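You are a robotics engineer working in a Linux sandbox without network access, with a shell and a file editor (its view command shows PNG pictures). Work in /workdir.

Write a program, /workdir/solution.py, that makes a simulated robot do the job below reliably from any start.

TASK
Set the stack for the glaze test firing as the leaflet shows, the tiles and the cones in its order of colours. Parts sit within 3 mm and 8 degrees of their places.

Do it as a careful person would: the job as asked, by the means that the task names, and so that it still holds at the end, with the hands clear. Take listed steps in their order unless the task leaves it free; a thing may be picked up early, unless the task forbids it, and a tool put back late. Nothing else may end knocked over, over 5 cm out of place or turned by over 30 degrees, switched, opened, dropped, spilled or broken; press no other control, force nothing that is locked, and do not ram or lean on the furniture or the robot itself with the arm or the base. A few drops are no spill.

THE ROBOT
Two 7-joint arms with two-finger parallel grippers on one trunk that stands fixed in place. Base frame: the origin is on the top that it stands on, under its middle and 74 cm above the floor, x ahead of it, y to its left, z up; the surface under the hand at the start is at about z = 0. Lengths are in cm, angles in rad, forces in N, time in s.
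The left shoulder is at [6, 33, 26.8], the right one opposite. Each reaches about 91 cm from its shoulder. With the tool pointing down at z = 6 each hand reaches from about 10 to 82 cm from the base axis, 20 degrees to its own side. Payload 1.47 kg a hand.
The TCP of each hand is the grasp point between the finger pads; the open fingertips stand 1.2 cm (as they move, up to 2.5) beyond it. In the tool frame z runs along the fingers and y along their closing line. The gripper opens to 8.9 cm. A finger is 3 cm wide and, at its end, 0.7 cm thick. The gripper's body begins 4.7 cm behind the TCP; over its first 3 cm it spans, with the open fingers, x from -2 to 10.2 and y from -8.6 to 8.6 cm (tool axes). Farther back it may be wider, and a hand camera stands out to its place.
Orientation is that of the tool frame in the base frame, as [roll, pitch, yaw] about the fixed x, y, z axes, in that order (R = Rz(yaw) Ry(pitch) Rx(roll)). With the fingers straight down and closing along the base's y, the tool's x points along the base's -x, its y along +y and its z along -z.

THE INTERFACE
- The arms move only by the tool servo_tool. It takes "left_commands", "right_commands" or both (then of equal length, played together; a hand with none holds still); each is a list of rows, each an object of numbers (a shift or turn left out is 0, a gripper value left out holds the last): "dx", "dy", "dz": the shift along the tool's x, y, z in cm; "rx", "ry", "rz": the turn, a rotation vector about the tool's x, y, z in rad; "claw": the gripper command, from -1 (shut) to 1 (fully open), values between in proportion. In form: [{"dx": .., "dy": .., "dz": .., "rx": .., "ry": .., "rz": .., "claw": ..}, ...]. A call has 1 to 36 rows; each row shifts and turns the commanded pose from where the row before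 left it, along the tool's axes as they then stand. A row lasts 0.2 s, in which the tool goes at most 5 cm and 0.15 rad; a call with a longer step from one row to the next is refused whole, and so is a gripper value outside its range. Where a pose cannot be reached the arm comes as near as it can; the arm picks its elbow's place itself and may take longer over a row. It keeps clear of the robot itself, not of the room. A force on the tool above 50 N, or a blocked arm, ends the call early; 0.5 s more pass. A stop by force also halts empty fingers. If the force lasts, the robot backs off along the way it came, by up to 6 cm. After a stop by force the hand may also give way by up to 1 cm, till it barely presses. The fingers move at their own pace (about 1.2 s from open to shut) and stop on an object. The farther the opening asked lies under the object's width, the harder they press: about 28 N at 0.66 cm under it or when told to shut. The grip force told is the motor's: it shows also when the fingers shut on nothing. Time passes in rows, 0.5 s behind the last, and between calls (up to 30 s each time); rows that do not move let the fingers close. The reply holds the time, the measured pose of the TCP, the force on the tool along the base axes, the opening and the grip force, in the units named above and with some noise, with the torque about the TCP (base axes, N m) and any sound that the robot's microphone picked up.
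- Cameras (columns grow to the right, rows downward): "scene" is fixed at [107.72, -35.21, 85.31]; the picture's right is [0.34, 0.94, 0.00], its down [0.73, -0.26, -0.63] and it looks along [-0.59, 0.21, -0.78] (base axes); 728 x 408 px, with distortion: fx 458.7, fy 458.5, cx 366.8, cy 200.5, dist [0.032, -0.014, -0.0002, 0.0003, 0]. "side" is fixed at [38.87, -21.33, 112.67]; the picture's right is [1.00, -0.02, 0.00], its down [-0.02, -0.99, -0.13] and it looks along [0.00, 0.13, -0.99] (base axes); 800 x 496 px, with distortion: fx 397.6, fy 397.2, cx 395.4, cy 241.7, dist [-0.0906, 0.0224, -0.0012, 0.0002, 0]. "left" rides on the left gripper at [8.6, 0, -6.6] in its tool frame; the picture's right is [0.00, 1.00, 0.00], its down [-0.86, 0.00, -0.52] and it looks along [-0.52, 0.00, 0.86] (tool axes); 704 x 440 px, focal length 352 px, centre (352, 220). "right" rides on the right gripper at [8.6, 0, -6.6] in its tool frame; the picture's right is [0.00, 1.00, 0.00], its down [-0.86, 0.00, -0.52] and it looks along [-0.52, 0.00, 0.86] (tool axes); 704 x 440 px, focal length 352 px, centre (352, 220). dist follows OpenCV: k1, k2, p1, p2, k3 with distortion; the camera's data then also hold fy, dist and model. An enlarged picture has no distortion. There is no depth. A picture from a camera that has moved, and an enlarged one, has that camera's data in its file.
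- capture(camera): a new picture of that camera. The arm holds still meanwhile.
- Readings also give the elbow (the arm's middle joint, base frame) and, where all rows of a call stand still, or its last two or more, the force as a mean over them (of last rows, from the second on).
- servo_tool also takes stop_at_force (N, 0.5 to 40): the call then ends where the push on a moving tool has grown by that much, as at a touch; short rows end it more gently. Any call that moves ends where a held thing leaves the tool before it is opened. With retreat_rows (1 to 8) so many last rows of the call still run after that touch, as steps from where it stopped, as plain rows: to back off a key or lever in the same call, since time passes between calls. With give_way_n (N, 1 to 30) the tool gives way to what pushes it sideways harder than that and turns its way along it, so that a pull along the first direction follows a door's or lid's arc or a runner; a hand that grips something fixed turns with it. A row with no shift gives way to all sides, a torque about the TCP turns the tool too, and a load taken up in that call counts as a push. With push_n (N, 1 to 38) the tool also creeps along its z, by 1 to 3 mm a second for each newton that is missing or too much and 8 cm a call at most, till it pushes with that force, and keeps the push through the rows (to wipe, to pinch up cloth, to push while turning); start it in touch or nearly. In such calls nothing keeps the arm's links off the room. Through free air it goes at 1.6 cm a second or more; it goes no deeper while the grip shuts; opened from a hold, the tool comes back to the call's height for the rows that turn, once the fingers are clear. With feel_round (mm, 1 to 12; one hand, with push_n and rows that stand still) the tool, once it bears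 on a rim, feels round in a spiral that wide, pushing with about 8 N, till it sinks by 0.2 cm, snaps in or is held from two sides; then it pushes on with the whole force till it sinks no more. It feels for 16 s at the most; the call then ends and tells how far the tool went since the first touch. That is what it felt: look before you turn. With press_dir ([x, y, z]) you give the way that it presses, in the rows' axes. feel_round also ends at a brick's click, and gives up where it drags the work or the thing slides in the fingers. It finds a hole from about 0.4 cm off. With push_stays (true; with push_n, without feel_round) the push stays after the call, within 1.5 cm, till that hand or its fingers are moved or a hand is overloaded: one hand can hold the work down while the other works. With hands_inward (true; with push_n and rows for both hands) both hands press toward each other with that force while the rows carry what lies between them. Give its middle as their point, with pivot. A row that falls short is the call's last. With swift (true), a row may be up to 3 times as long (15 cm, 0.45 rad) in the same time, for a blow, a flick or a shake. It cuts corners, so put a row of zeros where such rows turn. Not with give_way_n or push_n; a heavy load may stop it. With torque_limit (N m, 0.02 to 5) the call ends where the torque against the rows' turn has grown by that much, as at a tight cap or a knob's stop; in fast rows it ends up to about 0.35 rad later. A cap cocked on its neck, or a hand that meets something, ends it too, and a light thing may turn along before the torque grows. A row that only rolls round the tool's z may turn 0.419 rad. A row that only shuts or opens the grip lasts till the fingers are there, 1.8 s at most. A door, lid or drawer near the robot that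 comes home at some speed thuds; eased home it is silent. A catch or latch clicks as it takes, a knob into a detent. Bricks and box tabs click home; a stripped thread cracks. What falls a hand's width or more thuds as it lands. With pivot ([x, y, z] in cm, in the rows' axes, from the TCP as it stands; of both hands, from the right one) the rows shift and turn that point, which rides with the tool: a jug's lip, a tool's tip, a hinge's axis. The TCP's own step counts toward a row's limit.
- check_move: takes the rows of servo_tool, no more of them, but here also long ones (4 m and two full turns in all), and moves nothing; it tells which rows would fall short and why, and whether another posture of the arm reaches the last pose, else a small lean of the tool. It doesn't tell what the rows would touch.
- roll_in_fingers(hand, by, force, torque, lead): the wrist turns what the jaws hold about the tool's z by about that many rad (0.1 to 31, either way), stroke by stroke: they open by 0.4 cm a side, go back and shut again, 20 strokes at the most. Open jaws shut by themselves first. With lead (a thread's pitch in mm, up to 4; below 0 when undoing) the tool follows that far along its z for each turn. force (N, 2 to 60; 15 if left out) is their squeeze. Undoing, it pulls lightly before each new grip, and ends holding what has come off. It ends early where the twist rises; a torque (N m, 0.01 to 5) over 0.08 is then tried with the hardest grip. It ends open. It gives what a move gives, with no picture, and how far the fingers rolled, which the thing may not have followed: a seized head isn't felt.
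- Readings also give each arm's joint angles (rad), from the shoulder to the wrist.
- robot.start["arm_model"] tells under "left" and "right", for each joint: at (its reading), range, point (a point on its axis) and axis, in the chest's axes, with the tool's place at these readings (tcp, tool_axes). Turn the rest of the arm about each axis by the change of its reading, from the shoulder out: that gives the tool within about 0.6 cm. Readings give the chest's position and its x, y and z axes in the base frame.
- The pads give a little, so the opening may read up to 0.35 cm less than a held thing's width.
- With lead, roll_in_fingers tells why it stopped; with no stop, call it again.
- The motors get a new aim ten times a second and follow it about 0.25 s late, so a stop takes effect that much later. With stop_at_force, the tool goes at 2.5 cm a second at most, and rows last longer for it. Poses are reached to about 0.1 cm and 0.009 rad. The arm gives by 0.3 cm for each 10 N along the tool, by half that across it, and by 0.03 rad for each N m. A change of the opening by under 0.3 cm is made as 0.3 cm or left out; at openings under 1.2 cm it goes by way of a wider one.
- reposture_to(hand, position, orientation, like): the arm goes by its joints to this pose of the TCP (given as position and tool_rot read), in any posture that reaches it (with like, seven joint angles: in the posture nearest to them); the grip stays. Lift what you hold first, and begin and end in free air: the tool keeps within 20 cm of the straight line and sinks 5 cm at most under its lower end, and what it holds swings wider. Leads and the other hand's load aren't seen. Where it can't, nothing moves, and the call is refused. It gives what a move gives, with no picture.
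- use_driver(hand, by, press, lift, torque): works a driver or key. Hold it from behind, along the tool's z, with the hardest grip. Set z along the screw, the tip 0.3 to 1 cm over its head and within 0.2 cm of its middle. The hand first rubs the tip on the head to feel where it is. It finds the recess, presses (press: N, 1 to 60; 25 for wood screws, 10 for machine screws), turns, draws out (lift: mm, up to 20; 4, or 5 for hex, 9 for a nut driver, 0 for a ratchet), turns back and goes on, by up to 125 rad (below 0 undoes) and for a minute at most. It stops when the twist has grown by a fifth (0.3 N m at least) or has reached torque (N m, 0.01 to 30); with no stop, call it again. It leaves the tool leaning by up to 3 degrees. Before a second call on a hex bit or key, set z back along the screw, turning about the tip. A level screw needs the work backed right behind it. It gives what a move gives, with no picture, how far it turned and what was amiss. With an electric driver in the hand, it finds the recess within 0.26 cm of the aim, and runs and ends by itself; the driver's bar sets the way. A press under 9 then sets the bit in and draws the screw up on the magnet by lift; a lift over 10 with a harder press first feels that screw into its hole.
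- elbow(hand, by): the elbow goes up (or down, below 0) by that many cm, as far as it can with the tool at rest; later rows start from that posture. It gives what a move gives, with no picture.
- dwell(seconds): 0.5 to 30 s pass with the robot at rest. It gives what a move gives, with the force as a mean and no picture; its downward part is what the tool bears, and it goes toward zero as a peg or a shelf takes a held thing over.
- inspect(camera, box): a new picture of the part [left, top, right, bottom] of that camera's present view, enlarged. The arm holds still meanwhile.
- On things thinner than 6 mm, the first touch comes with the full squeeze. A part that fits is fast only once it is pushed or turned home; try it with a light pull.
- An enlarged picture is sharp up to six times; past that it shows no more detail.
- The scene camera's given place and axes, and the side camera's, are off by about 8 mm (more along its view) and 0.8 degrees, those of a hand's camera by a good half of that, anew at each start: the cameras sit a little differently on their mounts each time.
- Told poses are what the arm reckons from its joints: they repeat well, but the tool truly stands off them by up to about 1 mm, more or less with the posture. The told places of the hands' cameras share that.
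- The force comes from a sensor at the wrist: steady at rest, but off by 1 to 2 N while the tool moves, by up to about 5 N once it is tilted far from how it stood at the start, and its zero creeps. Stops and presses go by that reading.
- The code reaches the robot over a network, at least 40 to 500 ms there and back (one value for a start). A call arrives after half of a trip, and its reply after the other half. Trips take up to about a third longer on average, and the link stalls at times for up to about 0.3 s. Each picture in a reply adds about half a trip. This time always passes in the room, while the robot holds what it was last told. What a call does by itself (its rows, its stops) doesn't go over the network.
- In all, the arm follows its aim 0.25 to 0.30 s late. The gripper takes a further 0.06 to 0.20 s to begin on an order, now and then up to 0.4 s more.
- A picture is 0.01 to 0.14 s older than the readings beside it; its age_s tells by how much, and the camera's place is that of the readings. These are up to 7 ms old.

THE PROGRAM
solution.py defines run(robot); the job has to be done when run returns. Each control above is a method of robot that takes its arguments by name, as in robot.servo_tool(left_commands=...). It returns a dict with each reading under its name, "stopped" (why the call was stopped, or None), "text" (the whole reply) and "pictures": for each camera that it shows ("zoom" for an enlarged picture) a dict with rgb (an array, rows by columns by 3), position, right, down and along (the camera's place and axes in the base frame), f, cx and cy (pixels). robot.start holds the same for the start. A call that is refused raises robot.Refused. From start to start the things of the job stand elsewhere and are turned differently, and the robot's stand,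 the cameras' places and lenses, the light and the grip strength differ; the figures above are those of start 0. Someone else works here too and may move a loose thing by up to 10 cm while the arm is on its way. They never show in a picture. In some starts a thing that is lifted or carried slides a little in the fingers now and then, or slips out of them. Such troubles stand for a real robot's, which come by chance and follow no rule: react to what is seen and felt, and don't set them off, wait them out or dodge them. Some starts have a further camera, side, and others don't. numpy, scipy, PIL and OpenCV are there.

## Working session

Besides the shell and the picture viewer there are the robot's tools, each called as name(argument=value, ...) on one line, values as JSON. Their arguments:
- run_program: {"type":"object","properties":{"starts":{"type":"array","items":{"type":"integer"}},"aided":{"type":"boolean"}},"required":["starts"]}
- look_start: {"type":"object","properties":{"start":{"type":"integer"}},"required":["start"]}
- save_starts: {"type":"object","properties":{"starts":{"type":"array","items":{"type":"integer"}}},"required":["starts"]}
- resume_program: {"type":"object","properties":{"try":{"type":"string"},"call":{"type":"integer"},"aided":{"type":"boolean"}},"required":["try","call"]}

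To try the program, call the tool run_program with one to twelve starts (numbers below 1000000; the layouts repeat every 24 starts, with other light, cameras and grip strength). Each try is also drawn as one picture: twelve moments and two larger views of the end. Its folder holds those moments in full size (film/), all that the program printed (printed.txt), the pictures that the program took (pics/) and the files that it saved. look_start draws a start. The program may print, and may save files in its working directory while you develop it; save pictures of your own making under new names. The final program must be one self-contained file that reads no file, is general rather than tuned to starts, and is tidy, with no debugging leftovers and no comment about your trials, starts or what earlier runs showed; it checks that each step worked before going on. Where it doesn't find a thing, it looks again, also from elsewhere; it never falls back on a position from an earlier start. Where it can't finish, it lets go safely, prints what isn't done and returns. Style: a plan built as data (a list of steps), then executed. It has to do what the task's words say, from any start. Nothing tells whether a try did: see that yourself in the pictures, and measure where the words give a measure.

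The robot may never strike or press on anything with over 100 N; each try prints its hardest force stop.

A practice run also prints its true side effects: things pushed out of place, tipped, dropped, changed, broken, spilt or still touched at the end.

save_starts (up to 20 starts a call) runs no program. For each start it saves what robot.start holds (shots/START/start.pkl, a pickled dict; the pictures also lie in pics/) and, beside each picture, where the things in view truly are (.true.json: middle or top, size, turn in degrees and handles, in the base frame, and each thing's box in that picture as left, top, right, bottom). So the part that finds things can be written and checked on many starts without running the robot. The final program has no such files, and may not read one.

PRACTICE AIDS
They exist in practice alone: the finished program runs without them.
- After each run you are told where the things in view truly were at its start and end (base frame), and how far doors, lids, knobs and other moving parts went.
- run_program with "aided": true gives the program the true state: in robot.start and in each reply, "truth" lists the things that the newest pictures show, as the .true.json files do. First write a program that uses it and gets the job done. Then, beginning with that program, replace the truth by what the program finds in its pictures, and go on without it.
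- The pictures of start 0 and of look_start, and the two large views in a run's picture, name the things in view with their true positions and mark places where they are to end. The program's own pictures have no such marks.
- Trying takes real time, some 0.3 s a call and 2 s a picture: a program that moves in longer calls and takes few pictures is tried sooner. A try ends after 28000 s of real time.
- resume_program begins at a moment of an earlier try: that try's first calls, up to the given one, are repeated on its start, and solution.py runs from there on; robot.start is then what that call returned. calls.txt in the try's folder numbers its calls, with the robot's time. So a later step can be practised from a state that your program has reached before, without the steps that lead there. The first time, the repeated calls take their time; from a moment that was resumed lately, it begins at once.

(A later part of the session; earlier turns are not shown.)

```bash
cd /workdir && ls runs | tail -20 && cat runs/034_start165/printed.txt | head -50
```

```text
033_start148
033_start149
033_start150
033_start151
033_start152
033_start153
033_start154
033_start155
034_start156
034_start157
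034_start158
034_start159
034_start160
034_start161
034_start162
034_start163
034_start164
034_start165
034_start166
034_start167
grey cone: no way to reach the grey cone.
grey cone: no way to reach the grey cone.
grey cone: no way to reach the grey cone.
grey cone: no way to reach the grey cone.
grey cone: no way to reach the grey cone.
grey cone: no way to reach the grey cone.
grey cone: no way to reach the grey cone.
grey cone: no way to reach the grey cone.
Stopped: the grey cone could not be set. Not done: grey cone, check of the plaque, cup, check of the upper level, taking the hands clear.
```

```bash
cd /workdir && wc -l src/*.py && cat src/75_planner.py
```

```text
    34 src/00_head.py
   116 src/10_geometry.py
   175 src/20_arm.py
   151 src/30_parts.py
   159 src/40_view.py
   287 src/45_fit.py
   261 src/50_space.py
   173 src/55_grips.py
   118 src/60_rig.py
    58 src/65_table.py
   364 src/70_bench.py
   216 src/75_planner.py
   414 src/80_handler.py
   267 src/99_run.py
  2793 total
# ---------------------------------------------------------------------- planning a transfer

# A station that a hand goes to, and the postures that lead there.
Leg = namedtuple("Leg", "hand station route")
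# A hand, the stations at which it takes a thing and sets it down, and the cost of that.
Option = namedtuple("Option", "cost hand source target")
Transfer = namedtuple("Transfer", "leg goal")


class Planner:
    """Plans how a thing gets to a pose while the other things stay where they are."""

    def __init__(self, bench, thing, things=None):
        self.bench, self.rig, self.thing, self.kind = bench, bench.rig, thing, thing.kind
        self.riders, self.known = bench.riders(thing), {}
        self.things = bench.others(thing, *self.riders) if things is None else things
        self.fallen = thing in bench.things and thing.pose[2, 2] < 0.9 and bool(thing.kind.falls)
        self.grips = fallen_grips(thing) if self.fallen else grips_of(thing.kind)

    def space(self, hand, width, load=None, also=()):
        """An arm's space. What stands on the thing only counts where the thing itself does."""
        things = [*self.things, *also, *self.riders * bool(also)]
        return self.bench.space(hand, width, load, things, alone=True)

    def stations(self, pose, hand, grip):
        key = pose.tobytes(), hand, grip.tool.tobytes(), grip.askew
            found = stations(self.kind, pose, grip, functools.partial(self.space, hand))
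            for tool in (tool for shunned, tool in self.bench.shunned if shunned == hand):
                found = [s._replace(cost=s.cost + 40 * np.less(gap(s.empty[0], tool), (5, 0.5)).all())
                         for s in found]
            found.sort(key=lambda station: station.cost)
            self.known[key] = [station for station in found if station.cost < grip.cost + 80]

    def reachable(self):
        """Whether a hand can get at the thing with a plain grip."""
        return any(self.stations(self.thing.pose, hand, grip)
                   for grip in self.grips if grip.cost < 20 for hand in HANDS)

    def empty_leg(self, hand, station, pose):
        """The way of an empty hand to a station at the thing, or None."""
        space = self.space(hand, station.opening, None, [Thing(self.kind, pose)])
        route = space.route(self.rig.posture(hand), station.empty_posture, self.bench.random)
        return route and Leg(hand, station, route)

    def loaded_leg(self, hand, station, begin):
        """The way of a hand that holds the thing from a posture to a station, or None."""
        space = self.space(hand, station.grip.width, Thing(self.kind, inverse(station.grip.tool)))
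        route = space.route(begin, station.loaded_posture, self.bench.random)
        return route and Leg(hand, station, route)

    def options(self, start, goal, onward=False):
        """The cheapest pairs of stations at which one arm can take the thing and set it down."""
        options = []
        for grip, hand in itertools.product(self.grips, HANDS):
            if len(options) > 12 and grip.cost + 12 > min(option.cost for option in options):
                break
            ends = (start, hand, grip), (goal, hand, grip._replace(askew=0))
            if not all(self.stations(*end) for end in (ends[::-1] if onward else ends)):
                continue
            sources, targets = (self.stations(*end) for end in ends)
            starts, stops = (np.array([s.loaded_posture for s in end]) for end in (sources, targets))
            reach = travel_time(np.array([s.empty_posture for s in sources]), self.rig.posture(hand))
            costs = np.add.outer(0.6 * reach + [s.cost for s in sources], [t.cost for t in targets])
            costs += travel_time(starts[:, None], stops)
            for _ in range(5):
                i, j = np.unravel_index(costs.argmin(), costs.shape)
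                if costs[i, j] < np.inf:
                    options.append(Option(costs[i, j], hand, sources[i], targets[j]))
                costs[np.ix_(length(starts - starts[i]) < 1.5, length(stops - stops[j]) < 1.5)] = np.inf
        return sorted(options, key=lambda option: option.cost)

    def routed(self, options, start):
        """The leg to the source of the first option for which there are clear routes, or None."""
        for _, hand, source, target in options[:14]:
            onward = self.loaded_leg(hand, target, source.loaded_posture)
            leg = onward and self.empty_leg(hand, source, start)
            if leg:
                return leg
        return None

    def direct(self, goal):
        start = self.thing.pose
        options = [option for option in self.options(start, goal) if not option.source.grip.askew]
        leg = self.routed(options, start)
        return leg and Transfer(leg, goal)

    def pickup(self, goal):
        """A transfer that only gets the thing into a hand, or None."""
        sources = [(hand, station) for grip, hand in itertools.product(self.grips, HANDS)
                   for station in unlike(self.stations(self.thing.pose, hand, grip), 2)]
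        for hand, station in sorted(sources, key=lambda source: source[1].cost)[:14]:
            leg = self.empty_leg(hand, station, self.thing.pose)
            if leg:
                return Transfer(leg, goal)
        return None

    def parking_places(self, keep_off, lying=False):
        """Poses at which the thing can stand or lie on the table for a while, away from some points."""
        places = self.bench.table.area(3)[3:-3, 3:-3].reshape(-1, 3)
        room = nearest(MAST + solids_of(self.things), places + (0, 0, 1), 20) - self.kind.radius
        for point in keep_off:
            room = np.minimum(room, length((places - point)[:, :2]) - 20)
        reach = np.array([length((places - arm.shoulder)[:, :2]) for arm in self.rig.arms.values()])
        costs = (np.abs(reach.min(0) - 40) + 0.3 * reach.max(0) + 5 * (9 - room).clip(0)
                 + 0.2 * length(places - keep_off[-1]))
        costs[(room < 2) | (reach.min(0) < 20)] = np.inf
        poses, draw = [], self.bench.random.uniform
        rests = [r for r in resting_poses(self.kind) if abs(r[2, 2]) < 0.1] if lying else [at()]
        while len(poses) < 16 and costs.min() < np.inf:
            best = places[costs.argmin()]
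            poses += [at(*best, draw(-np.pi, np.pi)) @ rest for rest in (rests * 2)[:2]]
            costs[length(places - best) < 8] = np.inf
        return poses

    def ledges(self):
        """Poses in which a fallen cone lies on the tile rack, its tip jutting out for a good grip."""
        if self.kind.turns != 3 or abs(self.thing.pose[2, 3] - RACK.height - 0.5) < 0.15:
            return []
        rack, lying = self.bench.of_kind(RACK)[0].pose, at(z=RACK.height) @ resting_poses(self.kind)[1]
        rims = [at(x, -2.05) for x in (0, -2.9, 2.9, -7, 7)] + [at(yaw=np.pi / 2) @ at(y=-8.8)]
        poses = [rack @ turn @ rim @ lying for rim in rims for turn in symmetries(RACK)]
        return [pose for pose in poses
                if any(self.stations(pose, hand, grip) for grip in self.grips[:2] for hand in HANDS)]

    def parking(self, places, goal=None):
        """A transfer to one of these poses; with a goal, to one from where another leads there."""
        pairs = []
        for place in places:
            first = self.options(self.thing.pose, place)
            second = first and (goal is None or self.options(place, goal, True))
            if second:
                cost = first[0].cost + (0 if goal is None else second[0].cost)
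                pairs.append((cost, place, first, second))
            if len(pairs) > 3:
                break
        for _, place, first, second in sorted(pairs, key=lambda pair: pair[0]):
            leg = (goal is None or self.routed(second, place)) and self.routed(first, self.thing.pose)
            if leg:
                return Transfer(leg, place)
        return None

    def transfer(self, goal):
        """The next transfer on the thing's way to the goal, or None."""
        if self.kind is TOP_SHELF:
            return self.direct(goal) or self.pickup(goal)
        places = functools.partial(self.parking_places, [goal[:3, 3]])
        if self.fallen:
            return (self.parking(self.ledges()) or self.parking(places())
                    or self.parking(places(lying=True)))
        return self.direct(goal) or self.parking(places(), goal)

    def targets(self, hand, grip, goal, begin):
        """The stations at the goal, each with its cost from a posture, the cheapest first."""
        pairs = [(station.cost + 2 * travel_time(station.loaded_posture, begin), station)
                 for station in self.stations(goal, hand, grip)]
        return sorted(pairs, key=lambda pair: pair[0])

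    def delivery(self, hand, grip, goal, begin, tries=6):
        """The leg on which a hand that holds the thing brings it to the goal, or None."""
        targets = unlike([station for _, station in self.targets(hand, grip, goal, begin)], tries)
        return next(filter(None, (self.loaded_leg(hand, station, begin) for station in targets)), None)

    def meetings(self, giver, grip, grips, goal):
        """Poses in the air with a station for either hand, as (cost, pose, given, taken)."""
        taker, random = other_hand(giver), self.bench.random

        def onward(taken):
            targets = self.targets(taker, taken.grip, goal, taken.loaded_posture)
            return targets[0][0] if targets else 50

        for _ in range(120):
            pose = at(*random.uniform((22, -30, 18, -np.pi), (65, 30, 38, np.pi)))
            given = self.targets(giver, grip, pose, self.rig.posture(giver))[:12:4]
            for n in random.permutation(len(grips))[:5 if given else 0]:
                meetings = [(cost + b.cost + onward(b), pose, a, b)
                            for b in unlike(self.stations(pose, taker, grips[n]), 5)
                            for cost, a in given if self.apart({giver: a, taker: b}) > 3]
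                if meetings:
                    yield min(meetings, key=lambda meeting: meeting[0])

    def handover(self, giver, grip, goal):
        """A pose in the air, the giver's leg to it, and the station at which the other hand takes over.

        If no grip that suits the goal can be had, any other one is a step on the way.
        """
        taker = other_hand(giver)
        level = [other for other in self.grips if not other.wedge]
        useful = [other for other in level if self.stations(goal, taker, other)]
        for grips in filter(None, (useful, useful, level, level)):
            meetings = itertools.islice(self.meetings(giver, grip, grips, goal), 40)
            for _, pose, given, taken in sorted(meetings, key=lambda meeting: meeting[0])[:8]:
                leg = self.loaded_leg(giver, given, self.rig.posture(giver))
                if leg and (grips is level
                            or self.delivery(taker, taken.grip, goal, taken.loaded_posture, 2)):
                    return pose, leg, taken
        raise Trouble("the hands find no place to meet")

    def apart(self, stations):
        """The least room between the arms while they come to and leave their stations."""
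        a, b = (arm.spheres(np.array([stations[hand].posture, stations[hand].empty_posture]))[0]
                for hand, arm in self.rig.arms.items())
        radii = np.add.outer(*(arm.radii for arm in self.rig.arms.values()))
        return (length(a[:, None, :, None] - b[:, None]) - radii).min()


def unlike(stations, count):
    """The first so many stations whose postures differ well from each other."""
    kept = []
    for station in stations:
        if len(kept) < count and all(length(station.posture - other.posture) > 1 for other in kept):
            kept.append(station)
    return kept
```

```bash
cd /workdir && cat src/99_run.py && cat src/55_grips.py
```

```text
# ------------------------------------------------------------------------------- the job

# A part, the step whose part it stands on, and its pose in that part's axes.
Set = namedtuple("Set", "name kind base offset")
# A look from some sides at the parts of some steps, after which those that are off are set again.
Check = namedtuple("Check", "name steps sides")
# Both hands go well away from the stack.
Leave = namedtuple("Leave", "name")
NEAR_ENOUGH = 0.16      # a part that is farther off than this is corrected
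ALLOWED = 0.27          # and after some corrections, or in a slot, it may be this far off


def make_plan(tiles, cones):
    """The leaflet's steps, with the tiles and cones in its order of colours."""
    setter = [Set("setter", SETTER, "bottom shelf", at(*BAR, 1.6)),
              *(Set(kind.name, kind, "setter", at(*slot, 0.6)) for kind, slot in zip(tiles, SLOTS))]
    props = [*(Set(f"prop {n}", PROP, "bottom shelf", at(*dot, 1.6)) for n, dot in enumerate(DOTS, 1)),
             *(Set(f"extension {n}", EXTENSION, f"prop {n}", at(z=5.0)) for n in (1, 2, 3))]
    shelf = Set("top shelf", TOP_SHELF, "bottom shelf", at(z=9.4))
    plaque = [Set("plaque", PLAQUE, "top shelf", at(-2.0, -3.6, 0.9)),
              *(Set(kind.name, kind, "plaque", at(*hole, 0.5)) for kind, hole in zip(cones, SOCKETS))]
    cup = Set("cup", CUP, "top shelf", at(2.0, 3.0, 0.9))
    return [*setter, Check("check of the setter", setter, 3),
            *props, Check("check of the lower level", setter + props, 4),
            shelf, *plaque, Check("check of the plaque", plaque, 3),
            cup, Check("check of the upper level", [shelf, *plaque, cup], 4),
            Leave("taking the hands clear")]


class Job:
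    """Works through the plan."""

    def __init__(self, bench, plan):
        self.bench, self.rig, self.handler = bench, bench.rig, Handler(bench)
        self.steps = {step.name: step for step in plan if isinstance(step, Set)}
        self.shelf = bench.of_kind(BOTTOM_SHELF)[0]
        self.parts, self.offsets = {"bottom shelf": self.shelf}, {"bottom shelf": np.eye(4)}
        for name, step in self.steps.items():
            self.offsets[name] = self.offsets[step.base] @ step.offset
            loose = [thing for thing in bench.of_kind(step.kind) if thing not in self.parts.values()]
            distances = length([thing.middle for thing in loose] - self.goal(step)[:3, 3])
            self.parts[name] = loose[distances.argmin()]
        # The leg that a hand is on, the grip on the load, and the load's place (None: the table).
        self.leg = self.grip = self.destination = None

    def goal(self, step):
        """The pose of a step's part in a perfect stack."""
        return self.shelf.pose @ self.offsets[step.name]

    def place(self, step):
        """The place of a step's part; on the top shelf it makes up for half of that shelf's error."""
        base = self.parts[step.base]
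        share = 0.5 if base.kind is TOP_SHELF else 0
        return Place(base, between(step.offset, inverse(base.pose) @ self.goal(step), share))

    def miss(self, step):
        """How far a step's part is off its place, with a turn counted by what it does at the ends."""
        thing = self.parts[step.name]
        if not thing.place:
            return np.inf
        distance, angle = gap(aligned(step.kind, self.place(step).pose, thing.pose), thing.pose)
        return np.hypot(distance, angle * (1.5 if step.kind in SINKS else 5))

    def tolerance(self, thing, nudges):
        """How far off a part may stay; more if it is held in place by its base, or bears others."""
        laden = thing.kind is TOP_SHELF and self.bench.riders(thing)
        return ALLOWED if nudges > 1 or thing.kind in SINKS or laden else NEAR_ENOUGH

    def loose_parts(self):
        """The parts that are not in the stack yet."""
        return [part for part in self.parts.values() if not part.place and part is not self.shelf]

    def fetch(self, thing, place, transfer):
        """Gets a thing into a hand, for a transfer toward a place."""
        direct = place and np.allclose(transfer.goal, place.pose)
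        self.leg, self.grip = transfer.leg, transfer.leg.station.grip._replace(askew=0)
        self.destination = place if direct else Place(None, transfer.goal)
        note("STEP", thing.kind.name, self.leg.hand, round(self.leg.station.cost), "direct" if direct else transfer.goal[:3, 3])  #D
        self.handler.pick(thing, transfer.leg)

    def park(self, things, keep_off):
        """Takes up the first of some loose parts that can be stood elsewhere on the table."""
        for thing in things:
            planner = Planner(self.bench, thing)
            transfer = planner.parking(planner.parking_places([keep_off, self.shelf.middle]))
            if transfer:
                return self.fetch(thing, None, transfer)
        raise Trouble("no way to make room")

    def in_the_way(self, thing, goal):
        """The loose parts near a thing and its goal, beginning with the one that blocks its way."""
        loose = [part for part in self.loose_parts() if part is not thing]
        loose.sort(key=lambda part: length(part.middle - [thing.middle, goal[:3, 3]]).min())
        for count in range(1, 5):
            if Planner(self.bench, thing, self.bench.others(thing, *loose[:count])).transfer(goal):
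                return sorted(loose[:4], key=lambda part: part not in loose[count - 1:count])
        raise Trouble(f"no way to reach the {thing.kind.name}")

    def shut_in(self, step):
        """A later part that no hand could take any more once this step is done, or None."""
        things = self.bench.others(self.parts[step.name])
        then = [*things, Thing(step.kind, self.goal(step))]
        for part in self.loose_parts():
            if part in things and length(part.middle - then[-1].middle) < 35:
                later = Planner(self.bench, part, [thing for thing in then if thing is not part])
                if not later.reachable() and Planner(self.bench, part).reachable():
                    return part
        return None

    def take(self, step):
        """Takes up a step's part, or first a part that has to make room for it."""
        thing, place = self.parts[step.name], self.place(step)
        later = self.shut_in(step)
        transfer = not later and Planner(self.bench, thing).transfer(place.pose)
        if transfer:
            self.fetch(thing, place, transfer)
        else:
            self.park([later] if later else self.in_the_way(thing, place.pose), thing.middle)

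    def deliver(self, hand):
        """Sets a load down at its destination or else on the table; the shelf may change hands."""
        thing = self.rig.loads[hand]
        planner, places = Planner(self.bench, thing), [self.destination] * bool(self.destination)
        if thing.kind is TOP_SHELF:
            self.grip = self.grip._replace(tool=inverse(thing.pose))
        else:
            places += [Place(None, pose) for lying in (False, True)[:1 + bool(thing.kind.falls)]
                       for pose in planner.parking_places([self.shelf.middle], lying)]
        for place in places:
            self.leg = planner.delivery(hand, self.grip, place.pose, self.rig.posture(hand))
            if self.leg:
                note(" put", hand, round(self.leg.station.cost), len(self.leg.route), "" if place.base else "table")  #D
                self.handler.put(self.leg, place)
                return self.verify(thing, hand)
        if thing.kind is not TOP_SHELF or not places:
            raise Trouble(f"no way to set the {thing.kind.name} down")
        pose, leg, station = planner.handover(hand, self.grip, self.destination.pose)
        note(" handover", pose[:3, 3])  #D
        self.handler.hand_over(leg, station)
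        self.grip = station.grip

    def verify(self, thing, hand):
        """Measures a thing that a hand has just left; if it shows badly, also from elsewhere."""
        gauge = self.handler.gauge
        if thing.kind is not TOP_SHELF and gauge.measure(thing, [self.rig.view(hand)]).share > 0.4:
            return
        support = gauge.look_round([self.shelf] * bool(thing.place) + [thing], 3)[thing]
        if support.share < (0.6 if thing.kind is TOP_SHELF else 0.35):
            raise Lost(thing, "does not stand where it was set")

    def nudge(self, step):
        thing = self.parts[step.name]
        transfer = Planner(self.bench, thing).pickup(None)
        if not transfer:
            raise Trouble(f"no way to reach the {step.name}")
        self.leg, self.grip = transfer.leg, transfer.leg.station.grip
        self.destination = self.place(step)
        note("NUDGE", step.name, self.miss(step).round(2), self.leg.hand, round(self.leg.station.cost))  #D
        self.handler.nudge(thing, self.leg, self.destination)
        self.verify(thing, self.leg.hand)

    def recover(self, trouble):
        """Gets the hands clear after a trouble, and finds again what has gone astray."""
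        if self.leg:
            self.bench.shun(self.leg)
        self.leg = None
        lost = [trouble.thing] if isinstance(trouble, Lost) else []
        for hand in HANDS:
            try:
                if self.rig.loads[hand]:
                    self.handler.check_hold(hand)
            except Lost as slip:
                print(f"{slip}.".capitalize())
                lost.append(slip.thing)
            self.handler.withdraw(hand)
        for thing in lost:
            self.bench.relocate(thing)

    def set(self, step):
        """Works on a step until its part is seen at its place."""
        thing, nudges, troubles = self.parts[step.name], 0, 0
        for _ in range(24):
            try:
                holder = next((hand for hand in HANDS if self.rig.loads[hand]), None)
                if holder:
                    self.deliver(holder)
                    if thing.place: note("DONE", step.name, [self.miss(step).round(2)])  #D
                elif step.base in self.steps and self.miss(self.steps[step.base]) > ALLOWED:
                    self.set(self.steps[step.base])
                elif self.miss(step) < self.tolerance(thing, nudges):
                    return
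                elif thing.place and step.kind not in SINKS:
                    nudges += 1
                    self.nudge(step)
                    note("DONE", step.name, [self.miss(step).round(2)])  #D
                else:
                    self.take(step)
            except Trouble as trouble:
                print(f"{step.name}: {trouble}.")
                troubles += 1
                if troubles > 7:
                    break
                if troubles % 3 == 0 and thing.kind is not TOP_SHELF:
                    self.destination = None
                self.recover(trouble)
        raise Stuck(f"the {step.name} could not be set")

    def check(self, check):
        """Measures the parts of some steps from all round, and sets those again that are off."""
        things = [self.parts[step.name] for step in check.steps]
        bases = dict.fromkeys([self.shelf, self.parts[check.steps[0].base]])
        supports = self.handler.gauge.look_round([*bases, *things], check.sides)
        note("CHECK", [(step.name[:3], self.miss(step).round(2)) for step in check.steps])  #D
        for step, thing in zip(check.steps, things):
            if doubtful(supports[thing]):
                self.recover(Lost(thing, "is not seen at its place"))
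        for step in check.steps:
            self.set(step)

    def leave(self):
        """Takes both hands out from among the things, and then well away from the stack."""
        for hand in HANDS:
            self.handler.withdraw(hand)
        for hand in HANDS:
            self.bench.make_way(hand, self.shelf.middle + grid(12, 1) + (0, 0, 15))

    def let_go(self):
        """Sets down what the hands hold, and takes them clear of all things, as far as can be."""
        self.destination = None
        for hand in HANDS:
                if self.rig.loads[hand]:
                    self.deliver(hand)
                if self.rig.loads[hand]:
                    self.handler.lower(hand)
            self.leave()

    def do(self, step):
        if isinstance(step, Set):
            self.set(step)
        elif isinstance(step, Check):
            self.check(step)
        else:
            self.leave()


def run(robot):
    bench = Bench(Rig(robot))
    try:
        bench.survey()
        plan = make_plan(bench.read_order(TILES, DRAWN_TILES), bench.read_order(CONES, DRAWN_CONES))
    except Exception as failure:
        print(f"Nothing is set: {failure}.")
        return
    dump(bench)  #D
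    job = Job(bench, plan)
    for number, step in enumerate(plan):
        try:
            job.do(step)
        except Exception as failure:
            job.let_go()
            print(f"Stopped: {failure}. Not done: {', '.join(step.name for step in plan[number:])}.")
            return
        dump(bench, f"after_{step.name}.pkl")  #D
    print("The stack is set as the leaflet shows it.")
# ------------------------------------------------------------------- grips and approaches

PLAY = 1.4              # the jaws open this much wider than the part
STAND_OFF = 7.0         # a look from close by is taken this far back along the fingers
SHELF_LEAN = 0.44       # a low shelf is raised to this lean before it leaves its rest
# How far the jaws are tilted to get under a low shelf, how far they then reach over its
# edge, and the cost of that.
WEDGES = [(0.72, 2.7, 0), (0.84, 2.5, 2), (0.96, 2.25, 8)]

# tool is the tool's pose in the part's axes while the part is carried. Jaws that come askew
# turn the part by up to that angle as they shut, so it has to be set down and taken anew.
Grip = namedtuple("Grip", "tool width cost wedge bite askew", defaults=[0, 0, 0])
# A way of meeting a part at a pose. grip is the grip, turned by one of the part's symmetries;
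# empty and loaded are the tool's poses from the part outward; the postures are those at the
# part and at the ends of these ways.
Station = namedtuple("Station", "cost grip empty loaded opening posture empty_posture loaded_posture")


def shelf_grips():
    """Grips on the top shelf's edges: square ones that start as a wedge, and level ones."""
    for side, half, offsets in ((0, 10.25, (0, 2.6, 5.2)), (np.pi / 2, 8, (0, 2.3, 4.5, 7))):
        offsets = {sign * offset for offset in offsets for sign in (1, -1)}
        styles = [(0, *wedge) for wedge in WEDGES]
        styles += [(skew, 0, 3.4, 3 * abs(skew)) for skew in (-0.7, 0, 0.7)]
        for offset, roll, (skew, wedge, bite, cost) in itertools.product(
                offsets, (np.pi / 2, -np.pi / 2), styles):
            axes = pointing(side + skew - roll, 0, roll)
            edge = spin(2, side) @ (-half, offset, 0.45)
            tool = frame(axes, edge + axes[:, 2] * (bite - fingertip_reach(0.9)))
            yield Grip(tool, 0.9, cost + 0.7 * abs(offset), wedge, bite)


@functools.cache
def grips_of(kind):
    """The ways to hold a part, the plainest first.

    Tilted jaws take it with the pads' lower corners, or with the upper ones so as to stay short of it.
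    """
    grips = list(shelf_grips()) if kind is TOP_SHELF else []
    for hold, tilt in itertools.product(kind.holds, np.radians(np.arange(-75, 46, 15))):
        for yaw in (0, np.pi) if kind.turns in (1, 3) else (0,):
            axes = pointing(yaw, tilt)
            pad = (0.8 * np.sign(tilt), 0, fingertip_reach(hold.width) - (0.8 if tilt else 1.0))
            cost = hold.cost + 5 * abs(tilt) + 3 * tilt ** 2
            grips.append(Grip(frame(axes, hold.point - axes @ pad), hold.width, cost))
            if kind in (SETTER, PLAQUE):
                turns = (-0.6, 0.6) * bool(not hold.cost and 0.4 < abs(tilt) < 0.8)
            else:
                turns = (-0.35, 0.35) * bool(kind.turns == 3 and tilt < -0.9)
            grips += [grips[-1]._replace(cost=cost + 60, askew=turn) for turn in turns]
            if not kind.turns and 0.4 < abs(tilt) < 0.8:
                short = hold.point - axes @ np.multiply(pad, (-1, 1, 1))
                grips.append(Grip(frame(axes, short), hold.width, cost + 20))
    return sorted(grips, key=lambda grip: grip.cost)


def fallen_grips(thing):
    """Grips across and along a part that lies on its side. Those near its top end can stand it up.

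    A cone's sloping faces tend to slip out of the pads; these hold it well where they reach below it.
    """
    kind, pose, grips = thing.kind, thing.pose, []
    heading = np.arctan2(pose[1, 2], pose[0, 2])
    side = np.array([-np.sin(heading), np.cos(heading), 0]) @ pose[:3, :3]
    depth, top = (kind.corners @ np.cross(side, (0, 0, 1))).max() - 0.18, kind.patches[0][1][:, 2].max()
    across, ends = np.ptp(kind.corners @ side), [(np.pi / 2, kind.height)]
    bites = [(1.1, 1.1, 0), (1.05, depth, 30)] if kind.turns == 3 else [(across, depth, 0)]
    styles = [(0, width, below, lean, max(top - 1.1, 0.45 + 3 * np.cos(lean)), cost)
              for width, below, cost in bites for lean in np.radians((45, 35, 25, 15))]
    styles += [(turn, width, depth, lean, kind.middle[2], 5 + 5 * abs(lean) + 5 * turn)
               for turn, width in ends + [(0, across)] * (kind.turns != 3)
               for lean in np.radians((0, -20, 20, -40, 40))]
    for (turn, width, below, lean, height, cost), way in itertools.product(styles, (1, -1)):
        inset = min(below / (abs(np.sin(lean)) + np.cos(lean)), 0.9)
        axes = pointing(heading + turn + (way > 0) * np.pi, way * lean)
        pad = (np.sign(way * lean) * (1.6 - inset), 0, fingertip_reach(width) - inset)
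        tool = frame(axes, (pose @ at(z=height))[:3, 3] - axes @ pad)
        grips += [Grip(inverse(pose) @ tool, width, cost)] * bool(height < kind.height + 0.15)
    return sorted(grips, key=lambda grip: grip.cost)


def rise_of(kind):
    """How far a part is lifted straight up, to be clear of where it sits."""
    return 2.5 if kind is not TOP_SHELF else 1.5


def lies_low(kind, pose):
    """Whether this is a shelf that lies too low for a level hand."""
    return kind is TOP_SHELF and pose[2, 3] < 6


def ways(kind, pose, grip):
    """The tool's poses from a part outward, empty and loaded, and the opening to come with."""
    tool = pose @ at(yaw=grip.askew) @ grip.tool
    if kind is not TOP_SHELF:
        above = at(z=rise_of(kind)) @ tool
        way = [tool, above, above @ at(z=-STAND_OFF / 2), above @ at(z=-STAND_OFF)]
        return way, way, min(grip.width + PLAY + 6 * abs(grip.askew), FULL_OPENING)
    if not lies_low(kind, pose):
        loaded = [at(z=z) @ tool for z in (0, rise_of(kind), 3.5, 6)]
        return [tool @ at(z=-z) for z in (0, 3, 6, 9)], loaded, grip.width + PLAY
    return shelf_pickup(pose, grip)


def shelf_pickup(pose, grip):
    """The ways for a low shelf.

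    The tilted jaws wedge its edge, and flatten as they raise it about the far end of its rest.
    """
    inward = grip.tool[:3, 2]
    ahead = frame(np.c_[inward, np.cross((0, 0, 1), inward), (0, 0, 1)])
    tool, ahead = inverse(ahead) @ grip.tool, pose @ ahead
    edge, hinge = (-10.25, 4.7) if abs(inward[0]) > 0.7 else (-8, 5.1)

    def jaws(lean, wedge, play=0.0):
        """The tool and its opening when the shelf leans, and the jaws stand at an angle to it."""
        width = (0.9 + grip.bite * max(0, np.sin(wedge))) / np.cos(wedge) + play
        tilted = spin(1, wedge)
        tcp = tilted @ (grip.bite - fingertip_reach(width), 0, width / 2 - play / 5)
        tcp += edge, tool[1, 3], 0
        raised = ahead @ at(hinge) @ frame(spin(1, lean)) @ at(-hinge)
        return raised @ frame(tilted @ tool[:3, :3], tcp), width

    entry, opening = jaws(0, grip.wedge, 1.0)
    arc = [jaws(SHELF_LEAN * share, (grip.wedge + 0.03) * (1 - share ** 1.4) - 0.03)[0]
           for share in np.linspace(0, 1, 7)]
    level = at(z=13) @ pose @ grip.tool
    loaded = arc + [at(z=3) @ arc[-1], between(at(z=3) @ arc[-1], level, 0.5), level]
    return [entry @ at(z=-z) for z in (0, 3, 6.5, 10)], loaded, opening


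def stations(kind, pose, grip, space_for):
    """The stations at which an arm can meet a part with that grip, the cheapest first.

    space_for(width, load, also) gives the arm's space without the part, plus the things in also.
    """
    if lies_low(kind, pose) and not grip.wedge:
        return []
    grips = [grip._replace(tool=turn @ grip.tool) for turn in symmetries(kind)]
    empty, loaded, opening = map(np.array, zip(*(ways(kind, pose, g) for g in grips)))
    bare = space_for(opening[0], None, [Thing(kind, pose)])
    full = space_for(grip.width, Thing(kind, inverse(grip.tool)), [])
    arm = bare.arm
    rooms = [space.hand_room(way.reshape(-1, 4, 4)).reshape(way.shape[:2]) for space, way in (
        (bare, empty), (full, loaded[:, -3:]), (space_for(grip.width, None, []), loaded[:, :-3]))]
    hand_room = np.hstack(rooms).min(1)
    usable = np.flatnonzero((hand_room > TIGHT_ROOM) & (rooms[0][:, -1] > 1) & (rooms[1][:, -1] > 1))
    index, q = arm.postures(empty[usable, 0], max(32, 200 // len(grips)))
    if not len(index):
        return []
    blind, screens = np.zeros(len(grips)), Screens(full.solids)
    marks = apply(pose, 0.9 * kind.corners[::len(kind.corners) // 16 + 1] + (0, 0, 0.3))
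    for n in usable[np.unique(index)] if kind is not TOP_SHELF else ():
        blind[n] = np.mean([screens.hide(eye[:3, 3], marks) for eye in empty[n, 1::2] @ HAND_CAMERA])
    index, room = usable[index], bare.arm_room(q)
    index, q, room = index[room > 0], q[room > 0], room[room > 0]
    slack, ends, swing = arm.room_in_joints(q), [], 0
    for way, space in ((empty, bare), (loaded, full)):
        end = q
        for n in range(1, way.shape[1] if len(q) else 0):
            end = arm.follow(end, way[index, n])
            missed = np.maximum(*gap(arm.tool(end), way[index, n])) > 0.02
            slack = np.minimum(slack, arm.room_in_joints(end) - missed)
            room = np.minimum(room, space.arm_room(end))
        ends.append(end)
        swing = swing + np.abs(end - q).max(1)
    cost = (grip.cost + 3 * swing + 25 * (0.4 - slack).clip(0) + 1.5 * (4 - room).clip(0)
            + 8 * (0.7 - hand_room[index]).clip(0) + 25 * blind[index] + 15 * sag(arm, q).clip(0))
    good = np.flatnonzero((slack > 0.1) & (room > 0))
    return [Station(cost[n], grips[index[n]], empty[index[n]], loaded[index[n]], opening[0],
                    q[n], ends[0][n], ends[1][n]) for n in good[np.argsort(cost[good])][:150]]
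```

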